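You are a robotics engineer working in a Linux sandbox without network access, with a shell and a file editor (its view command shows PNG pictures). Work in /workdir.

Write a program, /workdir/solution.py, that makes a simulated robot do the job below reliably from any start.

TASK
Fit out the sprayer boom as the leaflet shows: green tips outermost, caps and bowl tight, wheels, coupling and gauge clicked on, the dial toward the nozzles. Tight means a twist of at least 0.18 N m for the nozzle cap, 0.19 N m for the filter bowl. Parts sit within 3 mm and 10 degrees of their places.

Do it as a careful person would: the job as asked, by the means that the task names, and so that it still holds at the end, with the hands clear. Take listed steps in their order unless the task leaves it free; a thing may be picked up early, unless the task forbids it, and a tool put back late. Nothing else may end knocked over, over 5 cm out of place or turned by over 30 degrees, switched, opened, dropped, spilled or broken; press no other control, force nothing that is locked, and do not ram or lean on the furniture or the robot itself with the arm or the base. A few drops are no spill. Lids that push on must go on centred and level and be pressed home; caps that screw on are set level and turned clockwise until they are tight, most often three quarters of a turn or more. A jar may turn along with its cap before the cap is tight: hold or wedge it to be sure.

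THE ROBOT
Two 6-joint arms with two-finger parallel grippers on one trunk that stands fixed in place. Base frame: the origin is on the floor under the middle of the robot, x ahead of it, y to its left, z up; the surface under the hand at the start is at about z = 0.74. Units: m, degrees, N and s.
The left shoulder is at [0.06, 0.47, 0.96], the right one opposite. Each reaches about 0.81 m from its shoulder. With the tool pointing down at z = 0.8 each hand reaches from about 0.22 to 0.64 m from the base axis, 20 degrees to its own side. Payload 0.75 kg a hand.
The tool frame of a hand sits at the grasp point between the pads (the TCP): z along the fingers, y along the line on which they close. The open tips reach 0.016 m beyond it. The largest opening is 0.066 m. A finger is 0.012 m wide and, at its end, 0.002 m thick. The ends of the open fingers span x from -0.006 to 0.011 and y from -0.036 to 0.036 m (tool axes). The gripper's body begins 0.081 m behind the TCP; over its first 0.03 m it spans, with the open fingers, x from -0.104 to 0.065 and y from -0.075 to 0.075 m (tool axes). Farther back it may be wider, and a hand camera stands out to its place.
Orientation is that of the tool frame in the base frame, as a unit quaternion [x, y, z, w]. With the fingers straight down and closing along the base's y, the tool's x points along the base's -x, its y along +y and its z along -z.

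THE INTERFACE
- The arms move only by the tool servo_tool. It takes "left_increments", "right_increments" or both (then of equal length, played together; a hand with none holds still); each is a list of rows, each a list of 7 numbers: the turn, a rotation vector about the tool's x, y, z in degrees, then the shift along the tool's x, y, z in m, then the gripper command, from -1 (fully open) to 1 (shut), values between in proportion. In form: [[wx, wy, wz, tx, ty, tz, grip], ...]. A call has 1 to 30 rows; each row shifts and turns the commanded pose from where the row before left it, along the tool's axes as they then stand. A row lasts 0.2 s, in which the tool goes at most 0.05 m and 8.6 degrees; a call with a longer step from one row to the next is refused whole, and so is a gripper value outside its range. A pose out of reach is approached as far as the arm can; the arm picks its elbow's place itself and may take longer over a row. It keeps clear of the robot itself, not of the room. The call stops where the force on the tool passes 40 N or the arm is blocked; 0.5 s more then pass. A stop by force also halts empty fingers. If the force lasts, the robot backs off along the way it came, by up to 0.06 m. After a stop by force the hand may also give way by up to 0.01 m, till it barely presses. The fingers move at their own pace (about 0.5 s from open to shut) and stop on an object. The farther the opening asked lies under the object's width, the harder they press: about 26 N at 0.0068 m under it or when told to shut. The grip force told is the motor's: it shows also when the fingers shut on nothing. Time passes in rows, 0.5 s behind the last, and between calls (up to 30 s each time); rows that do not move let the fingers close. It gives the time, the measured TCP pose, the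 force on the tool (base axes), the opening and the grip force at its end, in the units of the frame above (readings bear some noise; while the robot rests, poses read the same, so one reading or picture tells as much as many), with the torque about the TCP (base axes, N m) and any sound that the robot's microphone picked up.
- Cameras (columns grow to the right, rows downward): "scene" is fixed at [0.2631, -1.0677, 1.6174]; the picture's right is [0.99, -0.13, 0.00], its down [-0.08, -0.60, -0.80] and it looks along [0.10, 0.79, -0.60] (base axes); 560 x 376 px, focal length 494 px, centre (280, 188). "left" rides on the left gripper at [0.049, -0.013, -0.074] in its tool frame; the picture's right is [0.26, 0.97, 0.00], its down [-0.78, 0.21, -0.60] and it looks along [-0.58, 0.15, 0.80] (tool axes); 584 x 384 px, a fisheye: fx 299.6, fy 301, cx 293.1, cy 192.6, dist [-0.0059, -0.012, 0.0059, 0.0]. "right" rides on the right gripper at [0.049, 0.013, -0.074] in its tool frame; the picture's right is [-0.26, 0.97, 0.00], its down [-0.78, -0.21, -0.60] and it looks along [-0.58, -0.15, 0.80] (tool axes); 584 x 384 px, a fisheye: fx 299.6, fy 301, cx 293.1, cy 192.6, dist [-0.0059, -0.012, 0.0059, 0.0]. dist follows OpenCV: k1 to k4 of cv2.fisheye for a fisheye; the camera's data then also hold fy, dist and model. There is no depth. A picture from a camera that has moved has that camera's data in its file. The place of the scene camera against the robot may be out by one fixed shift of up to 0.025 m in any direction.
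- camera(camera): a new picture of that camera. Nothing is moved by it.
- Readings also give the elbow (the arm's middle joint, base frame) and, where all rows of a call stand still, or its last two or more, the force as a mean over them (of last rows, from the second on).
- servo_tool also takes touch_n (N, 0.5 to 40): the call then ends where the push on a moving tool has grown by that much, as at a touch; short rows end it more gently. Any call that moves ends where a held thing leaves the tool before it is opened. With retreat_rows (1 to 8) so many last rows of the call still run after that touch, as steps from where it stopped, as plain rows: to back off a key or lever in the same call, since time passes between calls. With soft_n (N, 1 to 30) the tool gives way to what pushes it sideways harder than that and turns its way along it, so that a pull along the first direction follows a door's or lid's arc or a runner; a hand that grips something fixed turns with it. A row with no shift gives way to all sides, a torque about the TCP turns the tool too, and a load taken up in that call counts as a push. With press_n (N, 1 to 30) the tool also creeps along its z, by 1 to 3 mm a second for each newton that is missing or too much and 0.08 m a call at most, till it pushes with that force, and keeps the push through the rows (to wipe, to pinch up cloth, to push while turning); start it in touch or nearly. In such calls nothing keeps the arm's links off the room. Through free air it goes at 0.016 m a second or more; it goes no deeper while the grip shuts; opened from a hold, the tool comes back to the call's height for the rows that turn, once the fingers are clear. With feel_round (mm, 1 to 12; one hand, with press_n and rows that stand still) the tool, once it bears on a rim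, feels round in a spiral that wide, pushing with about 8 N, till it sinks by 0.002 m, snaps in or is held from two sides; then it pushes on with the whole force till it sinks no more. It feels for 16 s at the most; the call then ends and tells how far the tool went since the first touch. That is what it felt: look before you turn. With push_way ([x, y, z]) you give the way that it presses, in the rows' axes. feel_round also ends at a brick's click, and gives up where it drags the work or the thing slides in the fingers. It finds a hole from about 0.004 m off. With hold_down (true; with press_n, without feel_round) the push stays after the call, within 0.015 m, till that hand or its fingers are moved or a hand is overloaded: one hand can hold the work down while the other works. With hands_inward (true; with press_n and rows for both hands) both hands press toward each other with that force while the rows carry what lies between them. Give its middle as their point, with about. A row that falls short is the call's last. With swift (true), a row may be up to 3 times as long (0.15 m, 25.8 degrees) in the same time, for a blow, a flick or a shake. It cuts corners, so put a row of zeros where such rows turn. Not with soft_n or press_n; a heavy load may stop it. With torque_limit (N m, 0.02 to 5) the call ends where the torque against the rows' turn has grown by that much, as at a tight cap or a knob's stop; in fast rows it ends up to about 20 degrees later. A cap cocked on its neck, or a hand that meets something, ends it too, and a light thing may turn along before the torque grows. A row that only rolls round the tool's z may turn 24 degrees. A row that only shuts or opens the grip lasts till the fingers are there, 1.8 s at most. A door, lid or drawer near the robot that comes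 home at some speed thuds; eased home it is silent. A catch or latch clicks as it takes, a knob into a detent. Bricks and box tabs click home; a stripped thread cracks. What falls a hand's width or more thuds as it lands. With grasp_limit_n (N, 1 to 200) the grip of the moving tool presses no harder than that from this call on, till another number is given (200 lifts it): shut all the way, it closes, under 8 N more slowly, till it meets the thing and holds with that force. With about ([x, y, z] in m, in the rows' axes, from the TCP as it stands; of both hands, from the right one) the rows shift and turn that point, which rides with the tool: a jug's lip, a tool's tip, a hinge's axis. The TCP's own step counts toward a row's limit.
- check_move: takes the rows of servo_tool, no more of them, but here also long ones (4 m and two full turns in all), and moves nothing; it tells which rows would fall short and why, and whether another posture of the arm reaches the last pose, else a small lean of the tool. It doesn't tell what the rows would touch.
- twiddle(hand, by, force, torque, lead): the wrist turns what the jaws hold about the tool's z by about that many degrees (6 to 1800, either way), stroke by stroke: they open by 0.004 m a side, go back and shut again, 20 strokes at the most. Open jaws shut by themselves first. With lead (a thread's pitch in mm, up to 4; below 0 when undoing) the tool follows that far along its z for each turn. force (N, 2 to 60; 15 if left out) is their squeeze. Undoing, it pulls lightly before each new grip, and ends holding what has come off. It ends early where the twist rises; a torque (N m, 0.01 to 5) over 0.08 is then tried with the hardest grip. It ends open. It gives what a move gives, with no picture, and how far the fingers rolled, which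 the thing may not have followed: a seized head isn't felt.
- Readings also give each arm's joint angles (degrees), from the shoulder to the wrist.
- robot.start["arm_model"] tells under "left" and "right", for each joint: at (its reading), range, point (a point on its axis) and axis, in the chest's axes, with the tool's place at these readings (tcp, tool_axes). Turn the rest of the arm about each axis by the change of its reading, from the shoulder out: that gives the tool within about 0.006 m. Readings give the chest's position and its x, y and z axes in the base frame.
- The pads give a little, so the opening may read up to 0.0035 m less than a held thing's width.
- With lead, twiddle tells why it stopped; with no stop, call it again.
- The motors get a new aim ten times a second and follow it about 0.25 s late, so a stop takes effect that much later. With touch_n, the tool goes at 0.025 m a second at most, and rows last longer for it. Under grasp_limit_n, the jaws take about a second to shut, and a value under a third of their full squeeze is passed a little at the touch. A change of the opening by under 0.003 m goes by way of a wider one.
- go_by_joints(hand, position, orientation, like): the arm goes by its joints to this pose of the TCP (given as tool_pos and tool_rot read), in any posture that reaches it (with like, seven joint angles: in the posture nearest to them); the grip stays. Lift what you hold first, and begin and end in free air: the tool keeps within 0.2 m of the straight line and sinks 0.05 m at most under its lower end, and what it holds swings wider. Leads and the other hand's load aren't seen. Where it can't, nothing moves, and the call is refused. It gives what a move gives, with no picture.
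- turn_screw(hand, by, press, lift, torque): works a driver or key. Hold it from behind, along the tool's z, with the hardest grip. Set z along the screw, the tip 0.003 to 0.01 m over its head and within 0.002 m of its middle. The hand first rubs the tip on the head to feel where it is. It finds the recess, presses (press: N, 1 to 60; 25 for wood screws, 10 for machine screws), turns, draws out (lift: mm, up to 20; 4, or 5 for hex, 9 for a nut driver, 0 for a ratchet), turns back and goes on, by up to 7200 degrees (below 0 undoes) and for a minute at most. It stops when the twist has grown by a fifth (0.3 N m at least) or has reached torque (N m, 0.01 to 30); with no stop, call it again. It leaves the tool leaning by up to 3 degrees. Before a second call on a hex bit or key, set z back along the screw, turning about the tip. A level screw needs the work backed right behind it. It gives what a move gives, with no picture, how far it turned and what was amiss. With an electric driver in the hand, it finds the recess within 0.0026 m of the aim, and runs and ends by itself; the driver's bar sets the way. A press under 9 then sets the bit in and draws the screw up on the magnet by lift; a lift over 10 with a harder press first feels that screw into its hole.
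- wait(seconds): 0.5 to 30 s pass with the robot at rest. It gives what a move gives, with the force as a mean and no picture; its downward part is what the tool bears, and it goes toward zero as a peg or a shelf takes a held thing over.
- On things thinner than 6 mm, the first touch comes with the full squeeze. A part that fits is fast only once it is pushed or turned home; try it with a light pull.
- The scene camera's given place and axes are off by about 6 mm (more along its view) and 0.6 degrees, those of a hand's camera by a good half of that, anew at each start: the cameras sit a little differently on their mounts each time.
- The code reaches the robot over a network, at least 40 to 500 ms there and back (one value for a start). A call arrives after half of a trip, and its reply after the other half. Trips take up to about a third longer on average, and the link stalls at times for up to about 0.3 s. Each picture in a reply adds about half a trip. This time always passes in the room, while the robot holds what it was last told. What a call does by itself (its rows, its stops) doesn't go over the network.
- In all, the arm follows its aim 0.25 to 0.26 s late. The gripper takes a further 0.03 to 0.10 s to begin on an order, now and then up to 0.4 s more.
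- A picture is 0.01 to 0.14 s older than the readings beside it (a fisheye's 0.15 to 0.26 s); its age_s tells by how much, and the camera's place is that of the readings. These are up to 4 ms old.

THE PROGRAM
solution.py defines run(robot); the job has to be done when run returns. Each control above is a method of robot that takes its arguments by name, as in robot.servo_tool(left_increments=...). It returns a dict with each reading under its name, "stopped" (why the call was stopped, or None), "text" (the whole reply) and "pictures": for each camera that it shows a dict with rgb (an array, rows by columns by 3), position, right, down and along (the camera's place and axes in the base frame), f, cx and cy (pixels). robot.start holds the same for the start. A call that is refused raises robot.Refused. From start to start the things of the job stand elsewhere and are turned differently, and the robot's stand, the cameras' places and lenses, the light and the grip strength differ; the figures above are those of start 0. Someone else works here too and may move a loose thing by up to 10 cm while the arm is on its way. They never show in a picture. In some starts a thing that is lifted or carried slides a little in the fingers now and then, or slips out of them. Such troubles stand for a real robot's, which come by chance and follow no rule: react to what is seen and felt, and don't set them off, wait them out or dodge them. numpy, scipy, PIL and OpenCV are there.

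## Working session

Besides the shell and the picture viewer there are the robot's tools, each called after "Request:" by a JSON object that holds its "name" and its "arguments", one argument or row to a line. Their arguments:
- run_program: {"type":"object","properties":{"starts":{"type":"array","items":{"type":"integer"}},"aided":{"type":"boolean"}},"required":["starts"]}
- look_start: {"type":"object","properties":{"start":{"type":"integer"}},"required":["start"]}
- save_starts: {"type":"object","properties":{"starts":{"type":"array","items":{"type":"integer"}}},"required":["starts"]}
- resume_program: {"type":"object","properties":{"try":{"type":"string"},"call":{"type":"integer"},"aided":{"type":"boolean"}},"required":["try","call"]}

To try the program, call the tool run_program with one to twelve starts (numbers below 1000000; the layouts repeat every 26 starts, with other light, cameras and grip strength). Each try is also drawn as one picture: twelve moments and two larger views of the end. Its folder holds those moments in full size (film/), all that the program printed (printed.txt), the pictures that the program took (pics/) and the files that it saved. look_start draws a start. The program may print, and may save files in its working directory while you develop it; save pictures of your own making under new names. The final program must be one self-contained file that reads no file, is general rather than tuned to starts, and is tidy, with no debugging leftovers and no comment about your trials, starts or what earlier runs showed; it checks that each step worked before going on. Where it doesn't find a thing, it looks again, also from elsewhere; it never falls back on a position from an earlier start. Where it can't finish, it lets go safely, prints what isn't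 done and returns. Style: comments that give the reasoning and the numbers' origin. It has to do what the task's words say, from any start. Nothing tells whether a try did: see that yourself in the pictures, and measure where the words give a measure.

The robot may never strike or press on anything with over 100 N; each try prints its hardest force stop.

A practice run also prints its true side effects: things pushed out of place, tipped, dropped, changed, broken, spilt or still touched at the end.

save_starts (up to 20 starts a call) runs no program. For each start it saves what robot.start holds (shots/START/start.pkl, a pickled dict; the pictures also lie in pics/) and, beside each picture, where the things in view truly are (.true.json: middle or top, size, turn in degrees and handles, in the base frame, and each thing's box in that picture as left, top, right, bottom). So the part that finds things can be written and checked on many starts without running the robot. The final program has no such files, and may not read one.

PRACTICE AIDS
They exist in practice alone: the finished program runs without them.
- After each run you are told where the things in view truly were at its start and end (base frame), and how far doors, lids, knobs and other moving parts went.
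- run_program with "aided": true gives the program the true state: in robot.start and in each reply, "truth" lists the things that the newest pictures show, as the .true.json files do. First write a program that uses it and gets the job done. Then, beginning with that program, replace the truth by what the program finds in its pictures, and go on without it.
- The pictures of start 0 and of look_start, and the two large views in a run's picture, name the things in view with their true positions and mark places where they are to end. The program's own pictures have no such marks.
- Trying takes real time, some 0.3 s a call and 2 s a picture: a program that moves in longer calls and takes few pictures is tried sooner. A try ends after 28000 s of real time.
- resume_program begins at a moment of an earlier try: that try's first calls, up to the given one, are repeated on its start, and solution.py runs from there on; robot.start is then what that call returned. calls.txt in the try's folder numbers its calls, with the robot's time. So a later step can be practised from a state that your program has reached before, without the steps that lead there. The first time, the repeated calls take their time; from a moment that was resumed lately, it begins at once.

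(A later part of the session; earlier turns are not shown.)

```bash
cd /workdir && cat src/80_job.py src/25_parts.py
```

```text
# ---------------------------------------------------------------- handling a part

class Hold:
    """A part in a hand."""

    FORCE = 30      # N; naming a force also makes the jaws shut gently

    def __init__(self, crew, arm, thing, grasp):
        self.crew, self.arm, self.thing, self.kind, self.grasp = crew, arm, thing, thing.kind, grasp
        self.in_hand, self.carried = inv(arm.hand) @ thing.pose, False

    @property
    def pose(self):
        return self.arm.hand @ self.in_hand

    @property
    def points(self):
        return apply(self.in_hand, self.kind.shape.points)

    def hand_for(self, pose):
        return pose @ inv(self.in_hand)

    def height_over(self, pose):
        return (self.pose - pose)[2, 3]

    def cost_at(self, pose, relief):
        return pose_cost(self.arm, relief, self.hand_for(pose), hand_skin(self.grasp.opening))

    def state(self, tag, end):  #D
        arm = self.arm  #D
        note('    ' + tag, 'foot', (self.pose - end)[:3, 3] / MM, 'goal', (arm.goal @ self.in_hand - end)[2, 3] / MM, 'F', arm.reply[arm.side + '_contact_force'], 'w', arm.width / MM)  #D
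  #D
    def grip(self):
        self.arm.set_opening(0, grasp_limit_n=self.FORCE)
        note('    shut', self.arm.width / MM, self.arm.reply[self.arm.side + '_grip_force'], 'pinch', apply(self.in_hand, UP * self.kind.pinch) / MM)  #D
        self.check()

    def check(self):
        """The pads give, so the opening reads up to 3.5 mm under the part's width."""
        if not -4.5 * MM < self.arm.width - self.grasp.width < 3 * MM:
            raise Trouble(f"the {self.kind.name} is not in the hand as it should be")

    def lift(self, height):
        self.carried = True
        self.arm.go(raised(self.arm.hand, height), 6 * MM, rest=1)
        self.look()

    def loosen(self):
        self.arm.relax()
        self.arm.set_opening(max(self.grasp.opening, self.arm.width + 4 * MM))
        self.carried = False

    def release(self):
        self.loosen()
        hand = self.arm.hand
        self.arm.go(raised(hand, max(30 * MM, (self.crew.over(hand) - hand)[2, 3])), 7 * MM)

    def push(self, pose, height):
        """Sends the part to a height over a pose, and tells by how much it stays above that."""
        self.arm.go(self.hand_for(raised(pose, height)), 2 * MM, free=False)
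        self.state('push', pose)  #D
        self.check()
        return self.height_over(pose) - height

    def bear(self, pose, force, spiral=0.0):
        """Presses the part down where it rests, and maybe slides it round in a spiral that widens to a radius."""
        hand = self.hand_for(raised(pose, self.height_over(pose)))
        shares = np.linspace(0.25, 1, 24 * (spiral > 0))
        self.arm.follow([shift(yaw_matrix(8 * np.pi * share)[:, 0] * share * spiral) @ hand for share in shares] + [hand],
                        free=False, push=force)
        self.state('stir' if spiral else 'bear %d' % force, pose)  #D
        self.check()

    def look(self):
        """Measures how the part sits between the fingers."""
        self.check()
        arm, shape = self.arm, self.kind.shape
        view = self.crew.view(arm, [(shape, self.pose)])
        hand, views = arm.hand, [(view, [arm.fingers(view), *self.crew.bench.fixtures()])]
        # The pads centre the part and square it up; it can only slide between them, pivot in the pinch and roll.
        pinch, axis = apply(self.in_hand, UP * self.kind.pinch), self.in_hand[:3, 2]
        pose = hand @ shift(-EY * pinch[1]) @ turn_about(pinch, swing(axis, axis * [1, 0, 1])) @ self.in_hand
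        axes = np.kron(np.eye(2), hand[:3, :3].T)
        axes[:3, :3] = np.cross(hand[:3, 1], pose[:3, 2]), hand[:3, 1], pose[:3, 2]
        belief = axes.T @ spread(2 * DEG, 4 * DEG, 6 * DEG, 1.5 * MM, 0.5 * MM, 1.5 * MM) @ axes

        def fitted(start):
            return Fit(views, shape, start, belief, (12, 6, 3), UP * self.kind.pinch)

        fit = fitted(pose)
        slid = max((fitted(raised(turn_about(apply(hand, pinch), rot(hand[:3, 1] * turn * DEG)) @ pose, -drop * MM))
                    for turn, drop in ((0, 5), (0, 10), (18, 2), (-18, 2), (40, 2), (-40, 2))), key=lambda fit: fit.share)
        note('      slid?', round(fit.share, 2), round(slid.share, 2))  #D
        if slid.share > 1.15 * fit.share:
            fit = fitted(slid.pose)
        new = inv(hand) @ fit.pose  #D
        note('    held', round(fit.share, 2), 'w', arm.width / MM, 'pinch', apply(new, UP * self.kind.pinch) / MM, 'dfoot', (new - self.in_hand)[:3, 3] / MM, 'drot', rotvec(new @ inv(self.in_hand)) / DEG, true(apply(fit.pose, shape.centre)))  #D
        keep(view, Thing(self.kind, fit.pose))  #D
        if fit.share < 0.22:
            raise Trouble(f"the picture does not show how the {self.kind.name} is held")
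        self.in_hand = inv(hand) @ fit.pose


class Job(Crew):
    """Works through the leaflet."""

    TRIES = 7

    def __init__(self, robot):
        super().__init__(robot)
        self.hold, self.last_seen = None, None
        self.done, self.fast, self.disturbed = set(), set(), set()
        self.tries, self.turned = dict.fromkeys(SEATS, 0), dict.fromkeys(SEATS, 0.0)

    # --- getting a part

    def choose(self, seat):
        """The handiest part for a seat. If one has been moved or dropped, it is looked for first."""
        kind = seat.kind
        needed = sum(other.kind is kind and other not in self.bench.fitted for other in SEATS)
        distances = 0 * self.spots[:, 0] if self.last_seen is None else norm(level(self.spots - self.last_seen))
        self.search(0.04 + np.exp(-(distances / 0.13) ** 2), lambda: len(self.stock(kind)) >= needed, [kind])
        things = self.stock(kind) or [thing for thing in self.bench.things if thing.kind is kind]
        if not things:
            self.tries[seat] += 2
            raise Trouble(f"no {kind.name} is to be seen")
        return min(things, key=lambda thing: Planner(self.arms, self.bench, thing, seat).direct.cost)

    def inspect(self, arm, thing, hand):
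        """Looks at a part and its neighbours from the side, then from just over where the hand is to grip it."""
        over, self.last_seen = self.over(hand), thing.centre
        self.stand_back(arm, thing.centre, over)
        aslant = self.glance(arm)
        self.travel(arm, over)
        close = self.glance(arm)
        before = thing.pose  #D
        self.bench.examine(thing, aslant, close)
        note('    moved', (thing.pose - before)[:3, 3] / MM, rotvec(thing.pose @ inv(before)) / DEG, true(thing.centre))  #D
        keep(aslant.view, thing); keep(close.view, thing)  #D
        for glance in aslant, close:
            self.bench.notice(glance, but=thing)
        if thing not in self.bench.things:
            raise Trouble(f"the {thing.kind.name} is no longer where it was")

    def approach(self, thing, seat):
        """Plans a part's next move and takes the hand over it; plans anew if the close look differs."""
        for _ in range(4):
            move, direct = Planner(self.arms, self.bench, thing, seat).best()
            before, points = thing.pose @ move.grasp.pose, hand_skin(move.grasp.opening)
            planned = pose_cost(move.arm, self.relief(thing), before, points)
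            note('  pick', thing.kind.name, thing.centre, move.arm.side, 'direct' if direct else 'relay', round(move.cost, 1), 'pitch', move.grasp.pitch / DEG)  #D
            self.inspect(move.arm, thing, before)
            hand = thing.pose @ move.grasp.pose
            if (norm((hand - before)[:3, 3]) < 10 * MM and norm(rotvec(hand @ inv(before))) < 15 * DEG
                    and pose_cost(move.arm, self.relief(thing), raised(hand, max(0, (before - hand)[2, 3])), points) < planned + 6):
                return move, direct
        raise Trouble(f"the pictures disagree on how the {thing.kind.name} rests")

    def take(self, arm, thing, grasp):
        """From over a part: down to just above it, where the aim is corrected, then on down, and grips."""
        hand, arm.opening = thing.pose @ grasp.pose, grasp.opening
        top = apply(thing.pose, thing.kind.shape.points)[:, 2].max()
        arm.settle(raised(hand, top - hand[2, 3] + 8 * MM), 2 * MM)
        arm.settle(hand, np.array([2, 1.2, 1.5]) * MM)
        self.hold = Hold(self, arm, thing, grasp)
        self.hold.grip()

    def fetch(self, seat):
        """Gets a part into a hand that can take it to the seat; gives the pose in which it is to end there."""
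        thing = self.choose(seat)
        for _ in range(Planner.STAGES + 2):
            move, direct = self.approach(thing, seat)
            self.take(move.arm, thing, move.grasp)
            self.bench.things.remove(thing)
            self.hold.lift(25 * MM)
            if direct:
                return move.end
            self.set_down(move.end)
        raise Trouble(f"the {thing.kind.name} does not stay as it is set down")

    def carry(self, pose, height):
        """Takes the held part to a height over a pose, and sees whether it has slid on the way."""
        hold = self.hold
        for _ in range(3):
            hand = hold.hand_for(raised(pose, height))
            if hold.cost_at(raised(pose, 3 * MM), self.relief()) == np.inf:
                break
            self.travel(hold.arm, hand, hold.points)
            hold.look()
            if norm(rotvec(hold.hand_for(pose) @ inv(hand))) < 6 * DEG:
                return
        raise Trouble(f"the {hold.kind.name} has slid too far in the fingers")

    def set_down(self, pose):
        self.carry(pose, 15 * MM)
        self.lower(pose)

    def lower(self, pose):
        """Down until the bench holds the part back, and lets go."""
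        hold = self.hold
        hold.arm.settle(raised(hold.hand_for(pose), 5 * MM), 2 * MM)
        for depth in (3 * MM, 6 * MM):
            if hold.push(pose, -depth) > 1.5 * MM:
                break
        hold.thing.pose = pose
        self.bench.things.append(hold.thing)
        self.let_go()

    def put_away(self):
        """Lays the held part on a free spot: as it rested before if the hand can do that, else as it hangs."""
        hold, relief = self.hold, self.relief()
        spots = free_spots(self.bench, relief, lambda place: norm(place - hold.pose[:3, 3])
                           + 3 * abs(norm(place - hold.arm.shoulder) - 0.5), 4)
        for turn in hold.thing.pose[:3, :3], hold.pose[:3, :3]:
            poses = [upright(*spot[:2], yaw) @ hold.kind.laid(turn) for spot in spots for yaw in np.arange(0, 360, 20) * DEG]
            costs = [hold.cost_at(raised(pose, 3 * MM), relief) for pose in poses]
            if min(costs) < np.inf:
                pose, hold.grasp.width = poses[np.argmin(costs)], hold.arm.width
                self.travel(hold.arm, hold.hand_for(raised(pose, 20 * MM)), hold.points)
                return self.lower(pose)
        raise Trouble(f"there is no place to lay the {hold.kind.name}")

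    def let_go(self):
        self.last_seen = self.hold.pose[:3, 3]
        self.hold.release()
        self.hold = None

    # --- fitting it

    def slide_on(self, seat, end):
        """Lowers the part in short steps, feeling round where it catches; tells whether it went on."""
        hold, stirs = self.hold, 2
        while hold.height_over(end) > seat.proud + Seat.SLACK:
            held_back = hold.push(end, max(hold.height_over(end) - 8 * MM, seat.proud - 2 * MM))
            if held_back > 4 * MM and hold.height_over(end) > seat.proud + Seat.SLACK:
                if stirs == 0:
                    return False
                before = hold.height_over(end)
                hold.bear(end, 5, 3 * MM)
                stirs = stirs - 1 if hold.height_over(end) < before - 1 * MM else 0
        return True

    def insert(self, seat, end):
        """Sets the part over its seat by a picture that shows both, and lowers it; if it catches, looks again."""
        hold = self.hold
        for _ in range(4):
            self.disturbed.add(seat)
            self.carry(end, seat.depth + (25 if seat.kind is CAP else 10) * MM)     # a cap has the tip to clear
            for height in (6 * MM, 3 * MM):
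                hold.arm.go(hold.hand_for(raised(end, seat.depth + height)), 2.5 * MM)
                hold.state('over', end)  #D
            if self.slide_on(seat, end):
                hold.carried = False
                return
            hold.arm.go(raised(hold.arm.hand, seat.depth + 8 * MM - hold.height_over(end)), 3 * MM)
        raise Trouble(f"the {seat.name} does not go on")

    def retake(self, seat):
        """Grips a part that is on its seat but not home; one that sits askew is lifted and set on anew."""
        thing = self.bench.fitted.pop(seat)
        self.disturbed.add(seat)
        move = Planner(self.arms, self.bench, thing, seat).direct
        if move.cost == np.inf:
            raise Trouble(f"no hand gets at the {seat.name}")
        self.bench.fitted[seat], move.arm.opening = thing, FULL_OPENING
        self.travel(move.arm, self.over(thing.pose @ move.grasp.pose))
        self.view(move.arm)
        del self.bench.fitted[seat]
        self.take(move.arm, thing, move.grasp)
        if seat.has(self.boom.pose, thing.pose, seat.proud) or self.turned[seat] > 60 * DEG:
            return frame(swing(thing.pose[:3, 2], UP) @ thing.pose[:3, :3], seat.pose(self.boom.pose)[:3, 3])
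        self.hold.lift(seat.depth + 8 * MM)
        self.insert(seat, move.end)
        return move.end

    def click(self, end):
        """Presses harder and harder until the catch is heard. The gauge takes about 9 N, the coupling 20 N."""
        for force in range(6, 33, 3):
            if self.hold.arm.latched:
                break
            self.hold.bear(end, force, 1.2 * MM * (force == 27))
        self.hold.loosen()
        return self.hold.arm.latched

    def sweep(self, hand, axis, step, opening):
        """The hand's poses as it turns about an upright axis, as far as the arm and the room allow."""
        relief, points, hands = self.relief(), hand_skin(opening), [hand]
        limit = min(20, 2 + pose_cost(self.hold.arm, relief, hand, points))
        while abs(step) * len(hands) <= 181 * DEG:
            further = turn_about(axis, yaw_matrix(step)) @ hands[-1]
            if pose_cost(self.hold.arm, relief, further, points, 5 * MM) > limit:
                break
            hands.append(further)
        return hands

    def twist(self, seat, pose, torque):
        """One clockwise stroke, lightly pressed so that the thread takes; tells whether the torque ended it."""
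        arm, before = self.hold.arm, self.hold.arm.hand
        hands = self.sweep(self.hold.hand_for(pose), pose[:3, 3], -(2 if seat.kind is CAP else 4) * DEG, self.WIDE)
        arm.follow(hands, free=False, push=4, torque_limit=torque)
        self.turned[seat] += 90 * DEG - wrap(rotvec(arm.hand @ inv(before))[2] + 90 * DEG)
        note('    twist', torque, len(hands), 'sum', round(self.turned[seat] / DEG), 'T', arm.reply[arm.side + '_wrist_torque'], 'F', arm.reply[arm.side + '_contact_force'], 'w', arm.width / MM, 'foot', (self.hold.pose - seat.pose(self.boom.pose))[:3, 3] / MM)  #D
        return "torque" in (arm.reply["stopped"] or "")

    WIDE, TORQUES = 52 * MM, (0.3, 0.3)

    def regrip(self, seat):
        """Opens, turns back as far as it can and grips again; a cap, clear of its wings. Gives the pose gripped."""
        hold, arm = self.hold, self.hold.arm
        arm.relax()
        arm.set_opening(self.WIDE)
        home = raised(seat.pose(self.boom.pose), seat.proud / 2)
        pose = frame(swing(hold.pose[:3, 2], UP) @ hold.pose[:3, :3], home[:3, 3])
        hands = self.sweep(pose @ hold.grasp.pose, home[:3, 3], 6 * DEG, self.WIDE)
        if seat.kind is CAP:
            cap = self.bench.seated(seat, [self.glance(arm, [(CAP.shape, pose)])], 0.7 * MM)
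            wings = (pose if cap is None else cap)[:3, 0]
            note('    wings', cap is not None, round(np.arctan2(wings[1], wings[0]) / DEG), true(home[:3, 3]))  #D
            while len(hands) > 1 and abs(hands[-1][:3, 1] @ wings) > np.sin(36 * DEG):
                hands.pop()
        elif arm.reply['stopped'] or self.turned[seat] > 800 * DEG: arm.look(); note('    bowl', true(apply(home, BOWL.shape.centre)))  #D
        arm.follow([raised(hand, 2 * MM) for hand in hands])
        arm.settle(hands[-1], 2 * MM)
        hold.in_hand = inv(hold.grasp.pose)
        arm.set_opening(0)
        return hands[-1] @ hold.in_hand

    def screw(self, seat, end):
        """Turns stroke by stroke, until two in a row are ended by the torque."""
        pose, stops = raised(end, self.hold.height_over(end)), 0
        for _ in range(40):
            stops = stops + 1 if self.twist(seat, pose, self.TORQUES[stops]) else 0
            if stops == len(self.TORQUES) or self.turned[seat] > (700 if seat.kind is CAP else 2000) * DEG:
                break
            pose = self.regrip(seat)
        return stops > 0

    def attempt(self, seat):
        self.fast.discard(seat)
        for arm in self.arms:
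            arm.latched = False
        if seat in self.bench.fitted:
            end = self.retake(seat)
        else:
            end, self.turned[seat] = self.fetch(seat), 0.0
            self.insert(seat, end)
        if seat.joint == LOOSE or (self.screw(seat, end) if seat.joint == SCREWED else self.click(end)):
            self.fast.add(seat)
        self.let_go()

    def review(self, seat):
        """Looks how a seat's part sits: from one side, and unless it is plainly home, from a second."""
        arm, shape, home, glances = self.away[0], seat.kind.shape, seat.pose(self.boom.pose), []
        for play in (0.5 * MM, 3 * MM):
            self.bench.fitted[seat] = Thing(seat.kind, raised(home, seat.proud))     # to be kept clear of
            self.stand_back(arm, apply(home, UP * max(seat.kind.height - 10 * MM, shape.centre[2])), arm.hand)
            del self.bench.fitted[seat]
            glances.append(self.glance(arm, [(shape, home)]))
            pose = self.bench.seated(seat, glances, play)
            at_home = pose is not None and seat.has(self.boom.pose, pose, 0)
            if at_home:
                break
        note('  REVIEW', seat.name, len(glances), 'none' if pose is None else ((inv(home) @ pose)[:3, 3] / MM, round(angle_between(pose[:3, 2], UP) / DEG)), 'home', at_home, 'fast', seat in self.fast, true(apply(home, shape.centre)))  #D
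        if pose is not None: keep(glances[-1].view, Thing(seat.kind, pose))  #D
        self.disturbed.discard(seat)
        self.done.discard(seat)
        if pose is None:
            self.disturbed.update(seat.under)
            return
        if at_home:
            pose = frame(swing(pose[:3, 2], UP) @ pose[:3, :3], home[:3, 3])
            if seat in self.fast and (seat.joint != CLICKED or arm.latched):
                self.done.add(seat)
        self.bench.fitted[seat] = Thing(seat.kind, pose)

    def tidy_up(self):
        """Frees the hand after a step that went wrong, and looks at the seats that have been worked on."""
        for tries_left in (3, 2, 1, 0):
            try:
                if self.hold and self.hold.carried and self.hold.arm.width > 4 * MM and tries_left:
                    self.put_away()
                if self.hold:
                    self.let_go()
                while self.disturbed:
                    self.review(max(self.disturbed, key=SEATS.index))
                return
            except Trouble as trouble:
                note('TROUBLE in tidy_up', trouble)  #D

    def fit_out(self):
        while True:
            ready = [seat for seat in SEATS if seat not in self.done and self.tries[seat] < self.TRIES
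                     and all(other in self.bench.fitted for other in seat.under)]
            if not ready:
                return
            self.tries[ready[0]] += 1
            note('SEAT', ready[0].name, self.tries[ready[0]], 't', self.away[0].reply['time_s'])  #D
            try:
                self.attempt(ready[0])
            except Trouble as trouble:
                note('TROUBLE', trouble)  #D
            self.tidy_up()


BLUE, RED, GREEN, YELLOW, ORANGE = (75, 125, 198), (218, 60, 48), (90, 140, 65), (232, 188, 58), (228, 115, 48)
MESH, SMOKE, GREY, RIM, WOOD = (170, 170, 172), (118, 112, 102), (142, 144, 150), (275, 275, 275), (208, 180, 128)


class Kind:
    """A sort of loose thing. Its frame is under its middle as it stands, z up its axis.

    hue: the range of hues (degrees) that gives it away, or None for a dark thing.
    period: the turn about z after which it looks the same again, 0 if it is round.
    rests: (tilt, spin) in degrees of the other ways in which it can lie.
    pinch: the height at which it is gripped. grips: (spin, width) of each way to grip it.
    """

    def __init__(self, name, pieces, hue, period=0, rests=(), pinch=0, grips=()):
        self.name, self.hue, self.period, self.pinch = name, hue, period * DEG, pinch * MM
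        self.shape = Shape(pieces, max(1.5 * MM, Shape(pieces, 2 * MM).radius / 18))
        self.height = self.shape.points[:, 2].max()
        self.grips = [(spin * DEG, width * MM) for spin, width in grips]
        self.round = len(grips) > 20
        self.rests = [self.laid(pitch_matrix(tilt * DEG) @ yaw_matrix(spin * DEG)) for tilt, spin in [(0, 0), *rests]]

    def laid(self, turn):
        """So turned, with its middle over the origin and its lowest point at 0."""
        return frame(turn, -level(turn @ self.shape.centre) - UP * (self.shape.points @ turn[2]).min())

    def yaws(self, rest, step):
        period = self.period if abs(rest[2, 2]) > 0.99 else 2 * np.pi
        return np.linspace(0, period, max(1, round(period / step)), endpoint=False)


def all_round(width):
    return [(spin, width) for spin in range(0, 360, 12)]


def tip_kind(name, colour, hue):
    profile = [colour, (0, 0), (3.8, 0), (3.8, 5), (10, 5), (10, 7.6), (5.9, 7.6), (5.9, 20.5), (4.3, 22.2),
               (1.1, 22.2), BLACK, (0, 22.2)]
    return Kind(name, lathe(profile), hue, rests=[(107, 0), (39, 0), (180, 0)], pinch=16.5, grips=all_round(11.8))


GREEN_TIP, RED_TIP = tip_kind("green tip", GREEN, (75, 160)), tip_kind("red tip", RED, (-15, 13))
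STRAINER = Kind(
    "strainer",
    lathe([BLUE, (0, 0), (7, 0), (7, 3), (6.7, 3), MESH, (6.7, 19.5), BLUE, (6.9, 19.5), (6.9, 26.3), (10.5, 26.3),
           (10.5, 28), (9.9, 28.6), (4.9, 28.6), (35, 65, 120), (4.9, 20), (0, 20)]),
    (195, 235), rests=[(83, 0), (180, 0)], pinch=27.4, grips=all_round(21))
CAP = Kind(
    "cap",
    lathe([(90, 65, 15), (0, 16), (12, 16), (12, 0), YELLOW, (15.5, 0), (15.5, 17.7), (228, 210, 105),
           (14.5, 18.7), (6.5, 18.7), (6.5, 18), (65, 45, 15), (0, 18)])
    + box((15, 20.7), (-1.9, 1.9), (1.8, 17.3), YELLOW) + box((-20.7, -15), (-1.9, 1.9), (1.8, 17.3), YELLOW),
    (39, 68), period=180, rests=[(180, 0), (90, 45), (90, -45)], pinch=11,
    grips=[(side + spin, 31) for side in (0, 180) for spin in range(-42, 43, 14)])     # clear of the wings
SCREEN = Kind(
    "filter screen",
    lathe([BLACK, (0, 0), (10.9, 0), WHITE, (12.5, 0), (12.5, 4), (14.5, 4), (14.5, 6), (13.5, 6), MESH, (13.5, 48),
           RIM, (14.5, 48), (14.5, 52), (10.9, 52), FINGER, (0, 52)]),
    None, rests=[(90, 0)], pinch=44, grips=all_round(27))
BOWL = Kind(
    "filter bowl",
    lathe([BLACK, (0, 20), (18, 20), (18, 0), SMOKE, (22.3, 0), (22.3, 12), (21.6, 12.5), (21.6, 57), (18, 61), (0, 61)]),
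    None, rests=[(90, 0), (180, 0)], pinch=47, grips=all_round(43))
WHEEL = Kind(
    "valve wheel",
    lathe([(70, 10, 8), (0, 0), (4, 0), RED, (7.9, 0), (7.9, 12.2)])
    + [piece for lobe in (0, 60, 120) for piece in hull(
        np.array([(i * x, j * y, z) for i in (1, -1) for j in (1, -1) for z in (12.2, 21.4)
                  for x, y in ((16.7, 1.4), (11.85, 6.85))]) @ yaw_matrix(lobe * DEG), RED)],
    (-15, 13), period=60, rests=[(180, 0), (59, 30), (90, 30)], pinch=16.8, grips=all_round(32))
GAUGE = Kind(       # the dial faces its -x
    "gauge",
    lathe([BRASS, (0, 0), (5.7, 0), (5.7, 28)])
    + lathe([FINGER, (0, -11.1), (23.5, -11.1), (25, -9.6), (25, 9.6), (23.5, 11.1), (22.4, 11.1), STEEL, (0, 11.1)],
            (0, 0, 51.3), -EX),
    None, period=360, rests=[(90, 0), (90, 180)], pinch=53, grips=[(0, 50), (180, 50), (90, 22), (270, 22)])
COUPLING = Kind(
    "coupling",
    lathe([BLACK, (0, 0), (7.3, 0), ORANGE, (13.3, 0), (13.3, 20), (10.7, 20), GREY, (10.7, 26), (7.3, 26), (7.3, 36),
           (5.2, 46), (0, 46)]),
    (12, 31), rests=[(90, 0), (106, 0)], pinch=15, grips=all_round(26.6))
RACK = Kind("rack", box(about(0, 25.5), about(0, 90), (0, 15), WOOD), (22, 48), period=180)
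BLOCK = Kind("block", box(about(0, 35), about(0, 40), (0, 20), WOOD), (22, 48), period=180)
```

```bash
cd /workdir && cat src/60_bench.py src/50_boom.py src/20_models.py
```

```text
# ---------------------------------------------------------------- finding the loose things

def looks(rgb):
    """Colours as points whose distance tells how unlike they look; 1 and more is wholly unlike.

    A strong colour keeps its hue through shade and gloss, a grey has only its brightness.
    """
    rgb = np.minimum(rgb, 255)
    chroma = tone(rgb)[..., 1:]
    strength = norm(chroma)[..., None]
    bright = 1.3 * (rgb.mean(-1, keepdims=True) / TABLE[0] - 1)
    return np.concatenate([bright / (1 + 4 * strength ** 2), chroma / np.hypot(strength, 0.7)], -1)


def unlike(a, b):
    return np.minimum(norm(a - b), 1)


class Glance:
    """A view, set against what it should show: the bare bench and a scene of known things."""

    DISC = np.array([p for p in grid(*[np.linspace(-1, 1, 21)] * 2) if norm(p) < 1])

    def __init__(self, view, scene):
        self.view, self.scene = view, scene
        self.depth, self.colour = view.render(scene)
        self.looks = looks(view.rgb)
        self.strange = unlike(self.looks, looks(self.colour))
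        self.covered = np.zeros(self.depth.shape, np.uint8)

    def cover(self, shape, pose):
        """Marks what a known thing explains."""
        if self.view.shows(self.view.project(apply(pose, shape.centre)), -150):
            cv2.fillConvexPoly(self.covered, cv2.convexHull(np.int32(self.view.project(apply(pose, shape.points)))), 1)

    def blobs(self, hue):
        """The middle of each unexplained patch of a hue, or of dark; the largest first."""
        tint, saturation, value = cv2.split(cv2.cvtColor(self.view.rgb, cv2.COLOR_RGB2HSV))
        if hue is None:
            mask, explained = (value < 0.58 * TABLE[0]) & (saturation < 0.4), np.isfinite(self.depth)
        else:
            mask = ((tint - hue[0]) % 360 < hue[1] - hue[0]) & (saturation > 0.22) & (value > 40)
            explained = abs(self.colour[..., 0] - self.colour[..., 2]) > 20
        explained = cv2.dilate(self.covered | explained, np.ones((11, 11)))
        mask = cv2.morphologyEx(np.uint8(mask & (explained == 0)), cv2.MORPH_OPEN, np.ones((3, 3)))
        _, _, stats, middles = cv2.connectedComponentsWithStats(mask)
        areas = stats[:, cv2.CC_STAT_AREA]
        return [middles[i] for i in np.argsort(-areas) if i > 0 and areas[i] > 20]

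    def match(self, shape, pose, wander=0):
        """How well a thing would explain the picture, if shifted over the bench by up to some steps.

        Gives the area explained, that as a share of what it could explain, the share of it in sight, and the pose.
        """
        view, centre = self.view, apply(pose, shape.centre)
        middle, size = view.project(centre), 1.1 * view.focal[0] * shape.radius / norm(centre - view.eye)
        pixels = middle + size * self.DISC
        depth, colour = view.expect(pixels, [(shape, pose)])
        inside = np.isfinite(depth)
        steps = 0.12 * size * grid(*[np.arange(-wander, wander + 1)] * 2)
        pixels, own = pixels[inside] + steps[:, None], looks(colour[inside])
        in_sight = (sample(np.minimum(self.depth, 9), pixels) > depth[inside]) & view.shows(pixels)
        gain = ((sample(self.strange, pixels) - unlike(sample(self.looks, pixels), own)) * in_sight).sum(1)
        best = gain.argmax()
        moved = shift(view.on_level(middle + steps[best], centre[2]) - centre) @ pose
        return (gain[best] * (0.11 * shape.radius) ** 2, gain[best] / (unlike(own, 0) @ in_sight[best] + 1),
                in_sight[best].sum() / max(1, inside.sum()), moved)


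class Thing:
    """A loose thing, where it was last seen."""

    def __init__(self, kind, pose):
        self.kind, self.pose = kind, pose
        self.eyes, self.credit, self.merit, self.doubt = [], 0, 0, np.inf

    @property
    def centre(self):
        return apply(self.pose, self.kind.shape.centre)

    @property
    def solid(self):
        return self.kind.shape, self.pose

    @property
    def standing(self):
        return self.pose[2, 2] > 0.97

    @property
    def sure(self):
        """Seen at the same place from two directions, as no chance likeness would be."""
        ways = unit(np.array(self.eyes) - self.centre)
        return self.credit > 1 and (ways @ ways.T).min() < np.cos(10 * DEG)

    def contains(self, point):
        point, corners = apply(inv(self.pose), point), self.kind.shape.points
        return (point > corners.min(0) - 2 * MM).all() and (point < corners.max(0) + 2 * MM).all()

    def seen(self, view, fit):
        self.eyes.append(view.eye)
        self.credit, self.merit = min(self.credit + 1, 4), max(self.merit, fit.merit)
        doubt = norm(view.eye - self.centre) / (fit.in_sight * fit.share) ** 2
        if doubt < self.doubt:
            self.pose, self.doubt = fit.pose, doubt


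class Bench:
    """What lies about on the bench."""

    KINDS = RACK, BLOCK, STRAINER, GREEN_TIP, RED_TIP, CAP, SCREEN, BOWL, WHEEL, GAUGE, COUPLING
    XS, YS = (-0.23, 0.32), (-0.6, 0.6)     # its top round the boom, as far back as a hand gets
    SIGHT = 0.55                            # beyond this a tip is under 11 px across
    GROUNDS = 0, 10 * MM, RACK.height, BLOCK.height
    NEARBY = np.array([EX, -EX, EY, -EY]) * 2 * MM

    def __init__(self, boom):
        self.boom, self.things, self.fitted = boom, [], {}     # fitted: the part on each seat
        self.leaflet, self.leaflet_edges = [], 0

    def holds(self, points, margin=0.0):
        x, y, _ = apply(inv(self.boom.pose), points).T
        return (x > self.XS[0] + margin) & (x < self.XS[1] - margin) & (y > self.YS[0] + margin) & (y < self.YS[1] - margin)

    def ground(self, point):
        """The height of what a thing at this point stands on."""
        for thing in self.things:
            if not thing.kind.grips and thing.contains([*point[:2], TABLE_Z]):
                return TABLE_Z + thing.kind.height
        on_plate = (abs(apply(inv(self.boom.pose), point)[:2]) < np.multiply(PLATE_HALF, MM)).all()
        return TABLE_Z + 10 * MM * on_plate

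    def fixtures(self):
        return [(BOOM, self.boom.pose), *self.leaflet, *(thing.solid for thing in self.fitted.values())]

    def loose(self, but=None):
        return [thing.solid for thing in self.things if thing is not but]

    def find_leaflet(self, view, fingers):
        others, (x, y) = [fingers, *self.fixtures()], self.boom.pose[:2, 3]
        pose = likeliest(LEAFLET, view, others, x + np.arange(0.12, 0.33, 0.01), y + np.arange(-0.3, 0.3, 0.015),
                         np.arange(-20, 21, 5) * DEG)
        fit = Fit([(view, others)], LEAFLET, pose, spread(0.5 * DEG, 0.5 * DEG, 4 * DEG, 12 * MM, 12 * MM, 2 * MM), (12, 6, 3))
        if fit.share > 0.5 and fit.count > max(35, self.leaflet_edges):
            self.leaflet, self.leaflet_edges = [(LEAFLET, fit.pose)], fit.count

    def balance(self, view, fingers):
        """Scales the view's colours so that the bench is TABLE."""
        pixels = grid(np.arange(6, 584, 12.0), np.arange(6, 384, 12.0))
        pixels = pixels[view.shows(pixels) & self.holds(view.on_level(pixels, TABLE_Z))]
        bare = np.isinf(view.expect(pixels, [fingers, *self.fixtures(), *self.loose()])[0])
        if bare.sum() > 10:
            view.rgb = view.rgb * np.float32(TABLE / np.median(sample(view.rgb, pixels[bare]), 0))

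    def glance(self, view, fingers):
        self.balance(view, fingers)
        return Glance(view, [fingers, *self.fixtures()])

    def weigh(self, kind, pose, glance, but=None, height_doubt=1 * MM):
        """Fits a resting thing to a glance; the fit also tells how well the picture bears it out."""
        tilt = 0.5 * DEG if abs(pose[2, 2]) > 0.99 else 5 * DEG
        belief = spread(tilt, tilt, 20 * DEG, 10 * MM, 10 * MM, height_doubt)
        fit = Fit([(glance.view, glance.scene + self.loose(but))], kind.shape, pose, belief, (5, 3))
        fit.area, fit.likeness, fit.in_sight, _ = glance.match(kind.shape, fit.pose)
        # Things that are there give about 0.6 of their edges and 0.5 of their colours.
        fit.good = fit.share > 0.35 and fit.share + fit.likeness > 0.75 and fit.in_sight > 0.4
        fit.kind, fit.merit = kind, fit.area * fit.share
        return fit

    def guesses(self, glance, pixel, kinds, lying):
        """Area explained, kind and pose of the likeliest things, standing or also lying, round a pixel."""
        found = []
        for kind in kinds:
            for rest, height in itertools.product(kind.rests if lying else kind.rests[:1], self.GROUNDS):
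                ground = TABLE_Z + height
                place = glance.view.on_level(pixel, ground + apply(rest, kind.shape.centre)[2])
                under = [self.ground(place + step) for step in self.NEARBY] if kind.grips else [TABLE_Z]
                if np.isclose(ground, under).any():
                    matches = [glance.match(kind.shape, upright(*place[:2], yaw, ground) @ rest, 4)
                               for yaw in kind.yaws(rest, 22 * DEG)]
                    found += [(area, kind, pose) for area, likeness, _, pose
                              in sorted(matches, key=lambda match: -match[0])[:2] if likeness > 0.15]
        found.sort(key=lambda guess: -guess[0])
        return [guess for guess in found[:8] if guess[0] > 0.6 * found[0][0]]

    def examine(self, thing, aslant, close):
        """Tells from two glances how a thing rests, and places it by the close one; forgets it if it is gone.

        From one side alone, a lying part can have the outline of a standing one.
        """
        verdicts = []
        for _, kind, pose in self.guesses(aslant, aslant.view.project(thing.centre), [thing.kind], True):
            first = self.weigh(kind, pose, aslant, thing)
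            second = self.weigh(kind, close.match(kind.shape, first.pose, 5)[3], close, thing, 2 * MM)
            note('      guess', round(np.arccos(first.pose[2, 2]) / DEG), round((first.pose[2, 3] - TABLE_Z) / MM), [(round(f.area * 1e6), round(f.share, 2), round(f.likeness, 2)) for f in (first, second)], (second.pose - first.pose)[:3, 3] / MM, round(norm(rotvec(second.pose @ inv(first.pose))) / DEG))  #D
            if second.good or first.good and second.share > (0.25 if second.likeness > 0.1 else 0.33):
                apart = norm(apply(first.pose, kind.shape.centre) - apply(second.pose, kind.shape.centre))
                bent = angle_between(first.pose[:3, 2], second.pose[:3, 2])
                likely = 1 + 0.08 * (pose[2, 2] > 0.99) - (apart / (25 * MM)) ** 2 - (bent / (45 * DEG)) ** 2
                verdicts.append(((first.area + second.area) * (first.share + second.share) ** 0.3 * likely, second))
        if verdicts:
            fit = max(verdicts, key=lambda verdict: verdict[0])[1]
            spin = rotvec(inv(thing.pose) @ fit.pose)[2]    # of the turns that look alike, keep the nearest
            fit.pose, thing.doubt = fit.pose @ frame(yaw_matrix(wrap(spin, thing.kind.period or 1e-6) - spin)), np.inf
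            thing.seen(close.view, fit)
        else:
            self.things.remove(thing)

    def seated(self, seat, glances, play):
        """The pose at which some glances show a part on its seat, or None. play: how far it may be off the axis."""
        shape, home = seat.kind.shape, seat.pose(self.boom.pose)
        poses = [raised(home, height) @ frame(yaw_matrix(yaw))
                 for height in np.arange(0, seat.depth + 3 * MM, 3 * MM) for yaw in seat.kind.yaws(home, 15 * DEG)]
        best = 0, None
        for pose in sorted(poses, key=lambda pose: -sum(glance.match(shape, pose)[0] for glance in glances))[:4]:
            fit = Fit([(glance.view, glance.scene + self.loose()) for glance in glances], shape, pose,
                      spread(*[play / (25 * MM)] * 2, 9 * DEG, play, play, 4 * MM), (10, 5, 3))
            area, likeness = np.mean([glance.match(shape, fit.pose)[:2] for glance in glances], 0)
            note('      seated', round(fit.share, 2), round(likeness, 2), round(area * 1e6), (inv(home) @ fit.pose)[:3, 3] / MM, rotvec(inv(home) @ fit.pose) / DEG)  #D
            if fit.share > 0.27 and fit.share + likeness > 0.6 and area * fit.share > best[0]:
                best = area * fit.share, fit.pose
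        return best[1]

    def notice(self, glance, lost=(), but=None):
        """Confirms or doubts the known things that a glance should show, and adds new ones.

        If some kinds are lost, it looks only for those, and also for ones that have fallen over.
        """
        view = glance.view
        for thing in self.things:
            pixel, distance = view.project(thing.centre), norm(thing.centre - view.eye)
            if thing is not but and distance < self.SIGHT and view.shows(pixel):
                _, likeness, in_sight, pose = glance.match(*thing.solid, 3)
                fit = self.weigh(thing.kind, pose, glance, thing) if likeness > 0.15 else None
                if fit and fit.good:
                    thing.seen(view, fit)
                elif (likeness < 0.15 and glance.match(*thing.solid)[2] > 0.8
                      and view.expect(pixel[None], self.loose(thing))[0][0] > distance):
                    thing.credit -= 1
            if thing.kind.grips or not lost:
                glance.cover(*thing.solid)
        self.things = [thing for thing in self.things if thing.credit > 0]
        kinds = lost or self.KINDS
        for hue in dict.fromkeys(kind.hue for kind in kinds):
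            for pixel in glance.blobs(hue):
                place = view.on_level(pixel, TABLE_Z + 30 * MM)
                column, row = pixel.round().astype(int)
                if (self.holds(place) and not glance.covered[row, column]
                        and norm(place - view.eye) < min(self.SIGHT, glance.depth[row, column] + 15 * MM)):
                    guesses = self.guesses(glance, pixel, [kind for kind in kinds if kind.hue == hue], bool(lost))
                    fits = [fit for _, kind, pose in guesses for fit in [self.weigh(kind, pose, glance)] if fit.good]
                    if fits:
                        self._add(max(fits, key=lambda fit: fit.merit), glance)

    def _add(self, fit, glance):
        """Two things cannot share a place: the one that explains more of a picture stays."""
        new = Thing(fit.kind, fit.pose)
        new.seen(glance.view, fit)
        rivals = [old for old in self.things if old.contains(new.centre) or new.contains(old.centre)]
        if self.holds(new.centre) and all(old.merit < new.merit and not (old.sure and old.kind is new.kind) for old in rivals):
            self.things = [old for old in self.things if old not in rivals] + [new]
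            glance.cover(*new.solid)


# ---------------------------------------------------------------- the boom, and the arms' errors

def upright(x, y, yaw=0.0, z=TABLE_Z):
    return frame(yaw_matrix(yaw), (x, y, z))


def likeliest(shape, view, others, xs, ys, yaws):
    """Of a grid of poses on the bench, the one where a large thing's pattern correlates best with the view."""
    eye, low, high = np.array([-0.1, 0, 2.0]), shape.points.min(0) - 18 * MM, shape.points.max(0) + 18 * MM
    rays = unit(grid(np.linspace(low[0], high[0], 17), np.linspace(low[1], high[1], 31), [0]) - eye)
    depth, colour = shape.cast(eye, rays)
    bench = np.isinf(depth)
    depth[bench], colour[bench] = -eye[2] / rays[bench, 2], TABLE
    points, pattern = eye + depth[:, None] * rays, tone(colour) - tone(colour).mean(0)
    image, free = cv2.GaussianBlur(tone(view.rgb), (0, 0), 2.5), np.float32(np.isinf(view.render(others)[0]))
    best = (-1, None)
    for yaw in yaws:
        places = grid(xs, ys, [TABLE_Z])
        pixels = view.project(points @ yaw_matrix(yaw).T + places[:, None])
        weight = (sample(free, pixels) * view.shows(pixels))[..., None]
        seen = sample(image, pixels)
        seen = (seen - (seen * weight).sum(1, keepdims=True) / (weight.sum(1, keepdims=True) + 1)) * weight
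        score = (seen * pattern).sum((1, 2)) / np.sqrt((seen ** 2).sum((1, 2)) * (pattern ** 2).sum() + 1e-6)
        if score.max() > best[0]:
            best = (score.max(), frame(yaw_matrix(yaw), places[score.argmax()]))
    return best[1]


class Boom:
    """The boom's pose. Being rigid and rich in edges, it also serves as the arms' calibration target."""

    LOCKED = 0.4        # share of edges found; a right fit has over 0.5, a wrong one under 0.3
    # How far the readings may be out: the task gives some mm and 2 to 6 degrees.
    ERRORS = np.r_[np.array([1, 1, 1.5, 3, 3, 3, 1.5, 1.5, 1.5]) * DEG, np.array([3, 3, 3, 3]) * MM]
    PLAY = np.r_[np.array([0.25, 0.25, 0.6]) * DEG, [0.6 * MM] * 3]     # what no fixed error explains

    def __init__(self, arms):
        self.arms, self.pose, self.sightings = arms, None, []

    def sight(self, arm, view):
        """Looks for the boom in a view, and if it is there, learns from it."""
        view = arm.placed(view)
        fingers = arm.fingers(view)
        if self.pose is None:       # anywhere that both arms might reach
            ranges = np.arange(0.36, 0.6, 0.01), np.arange(-0.4, 0.4, 0.01), np.arange(-20, 21, 5) * DEG
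        else:
            steps = np.arange(-2, 3) * 0.6 if any(s[0] is arm for s in self.sightings) else np.arange(-6, 7)
            ranges = self.pose[0, 3] + steps * 0.01, self.pose[1, 3] + steps * 0.01, rotvec(self.pose)[2] + steps * 2 * DEG
        fit = Fit([(view, [fingers])], BOOM, likeliest(BOOM, view, [fingers], *ranges),
                  spread(*[3 * DEG] * 3, *[12 * MM] * 3), (14, 10, 6, 3))
        if fit.share < self.LOCKED or fit.count < 100:
            return False
        hand = fingers[1]
        to_hand = np.kron(np.eye(2), hand[:3, :3].T)
        to_hand[3:, :3] = hand[:3, :3].T @ np.cross(np.eye(3), hand[:3, 3] - apply(fit.pose, BOOM.centre)).T
        doubt = to_hand @ np.linalg.inv(fit.information) @ to_hand.T + np.diag(self.PLAY ** 2)
        self.sightings.append((arm, view.angles, inv(hand) @ fit.pose, np.linalg.inv(np.linalg.cholesky(doubt))))
        if self.pose is None:
            self.pose = fit.pose
        self._solve()
        return True

    def touch_up(self, arm, view, others):
        """Corrects where the hand is taken to be, if the view shows enough of the boom; gives the view so placed."""
        fit = Fit([(view, [arm.fingers(view), *others])], BOOM_CLOSE_UP, self.pose, spread(*[0.5 * DEG] * 3, *[2.5 * MM] * 3),
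                  (12, 6, 3), apply(inv(self.pose), arm.hand[:3, 3]))
        note('    boom', round(fit.share, 2), round(fit.count), (self.pose @ inv(fit.pose) @ arm.hand - arm.hand)[:3, 3] / MM, rotvec(self.pose @ inv(fit.pose)) / DEG)  #D
        if fit.share > 0.8 * self.LOCKED and fit.count > 60:
            arm.touch_up = self.pose @ inv(fit.pose) @ arm.touch_up
        return view.moved(arm.hand @ arm.mount)

    def near(self, point):
        return (abs(apply(inv(self.pose), point)[:2]) < np.add(PLATE_HALF, 90) * MM).all()

    def _solve(self):
        """The boom's pose, flat on the bench, and the arms' errors that best explain all sightings."""
        def unpack(x):
            return upright(x[0] / 100, x[1] / 100, x[2] * DEG), dict(zip(self.arms, x[3:].reshape(2, -1) * self.ERRORS))

        def misses(x):
            pose, errors = unpack(x)
            rests = [(seen @ inv(pose) @ arm.hand_for(q, errors[arm]), weight) for arm, q, seen, weight in self.sightings]
            return np.concatenate([x[3:]] + [weight @ np.r_[rotvec(rest), rest[:3, 3]] for rest, weight in rests])

        start = np.r_[self.pose[:2, 3] * 100, rotvec(self.pose)[2] / DEG,
                      np.concatenate([arm.error / self.ERRORS for arm in self.arms])]
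        self.pose, errors = unpack(least_squares(misses, start, loss="soft_l1", f_scale=2, max_nfev=8).x)
        for arm in self.arms:
            arm.error = errors[arm]
# ---------------------------------------------------------------- the things
# Sizes are in mm, measured on the parts. Colours are those of a top face in a
# picture scaled so that the bench is TABLE.

TABLE, PLATE, WHITE, STEEL = (185, 185, 185), (85, 90, 100), (240, 240, 240), (290, 290, 290)
BLACK, HOLE, FINGER, BRASS, BORE = (28, 28, 29), (4, 4, 4), (42, 42, 42), (225, 180, 85), (90, 55, 15)

TABLE_Z = 0.74
PIXEL_CENTRE = 0.5      # the given centre counts from a pixel's corner

# The boom's frame: on the bench under the plate's middle, x from the nozzles
# toward the feed pipe, y toward the coupling.
PLATE_HALF = (78.5, 194.5)
NOZZLE_X, FEED_X, VALVE_X = -37, 47, 6
NOZZLE_YS, VALVE_YS = (150, 50, -50, -150), (100, -100)
FILTER_Y, SOCKET_Y, PLUG_Y = 42, -32, 165


def about(middle, half):
    return middle - half, middle + half


def boom_shape(spacing):
    pipe_z = 32.2
    pieces = box(about(0, PLATE_HALF[0]), about(0, PLATE_HALF[1]), (0, 10), PLATE)
    pieces += box((-76.3, -63.7), about(0, 42.2), (9, 10.3), WHITE)
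    for x, y in [(NOZZLE_X, y) for y in (-125, -26, 26, 125)] + [(FEED_X, 122), (FEED_X, -72)]:
        pieces += box(about(x, 14.8), about(y, 6.8), (10, 44), WHITE)
    for y in NOZZLE_YS:
        pieces += box(about(NOZZLE_X, 12.6), about(y, 11.6), (18.5, 46), BLACK)
        pieces += lathe([BLACK, (10.4, 46), (10.4, 73.4), (7.6, 73.4), HOLE, (7.6, 47), (0, 47)], (NOZZLE_X, y, 0))
    for y in VALVE_YS:
        pieces += lathe([BLACK, (0, 7.4), (11.4, 7.4), (11.4, 15.8), (9.5, 15.8), STEEL, (9.5, 179.3), BLACK,
                         (11.4, 179.3), (11.4, 187.5), (0, 187.5)], (NOZZLE_X, 0, pipe_z), np.sign(y) * EY)
        pieces += lathe([BLACK, (8.5, NOZZLE_X), (8.5, FEED_X)], (0, y, pipe_z), EX)
        pieces += box(about(VALVE_X, 12.4), about(y, 11.5), (19.2, 49.2), BLACK)
        pieces += lathe([BRASS, (8.8, 49.2), (8.8, 56.9), (3.7, 56.9), (3.7, 68.7), (2.7, 69.7), (0, 69.7)],
                        (VALVE_X, y, 0))
    pieces += lathe([BLACK, (0, -111.7), (9.3, -111.7), (9.3, PLUG_Y)], (FEED_X, 0, pipe_z), EY)
    pieces += lathe([BLACK, (22.7, 10), (22.7, 47.2), (17.5, 47.2), (17.5, 59.4), (15.5, 59.4), HOLE, (15.5, 52),
                     (10.4, 52), (10.4, 60.4), BLACK, (0, 60.4)], (FEED_X, FILTER_Y, 0))
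    pieces += lathe([BRASS, (12.2, 10), (12.2, 48), (13.1, 48), (13.1, 49.8), (10.9, 51.4), (10.9, 66.2),
                     (9.9, 67.2), (6.2, 67.2), BORE, (6.2, 50), (0, 50)], (FEED_X, SOCKET_Y, 0))
    pieces += lathe([BRASS, (12.6, 10), (12.6, 51), (6.8, 51), (6.8, 70.4), (5.3, 71.9), (0, 71.9)],
                    (FEED_X, PLUG_Y, 0))
    return Shape(pieces, spacing)


def leaflet_shape():
    """An A3 sheet that leans back by 30 degrees, with the two dark drawings of its last row."""
    def sheet(corners, front, colour):
        return hull(np.array([(x, y, z) for y, z in corners for x in (front, 1)]) @ pitch_matrix(30 * DEG).T, colour)

    return Shape(sheet(itertools.product(about(0, 210), (6, 308)), 0, STEEL)
                 + sheet(itertools.product((-194, -56), (23, 79)), -0.1, PLATE)
                 + sheet(((95, 39), (79, 68), (-43, 53), (-35, 21)), -0.1, PLATE), 6 * MM)


BOOM, BOOM_CLOSE_UP, LEAFLET = boom_shape(4 * MM), boom_shape(2.2 * MM), leaflet_shape()

# The hand's frame has the tool's axes and lies midway between the fingers'
# end edges, which are 16 mm beyond the TCP and 3.5 mm toward the camera.
HAND_IN_TOOL = shift([3.5 * MM, 0, 16 * MM])
FULL_OPENING = 66 * MM

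# One finger of a shut hand: a wedge whose inner face falls back by 5.5
# degrees, on a thicker root.
FINGER_WEDGE = ([(x, y, 0) for x in (-4.93, 4.93) for y in (0, 1.76)]
                + [(x, y, -53) for x in (-23.3, 15.75) for y in (5.09, 24.89)])
FINGER_ROOT = [(x, y, z) for y in (4.5, 29)
               for x, z in ((-24, -52), (16, -52), (26, -60), (27, -76), (20, -101), (-38, -101))]


def finger_pair(corners, opening):
    return [piece for side in (1, -1)
            for piece in hull([(x, side * (y + opening / MM / 2), z) for x, y, z in corners], FINGER)]
```

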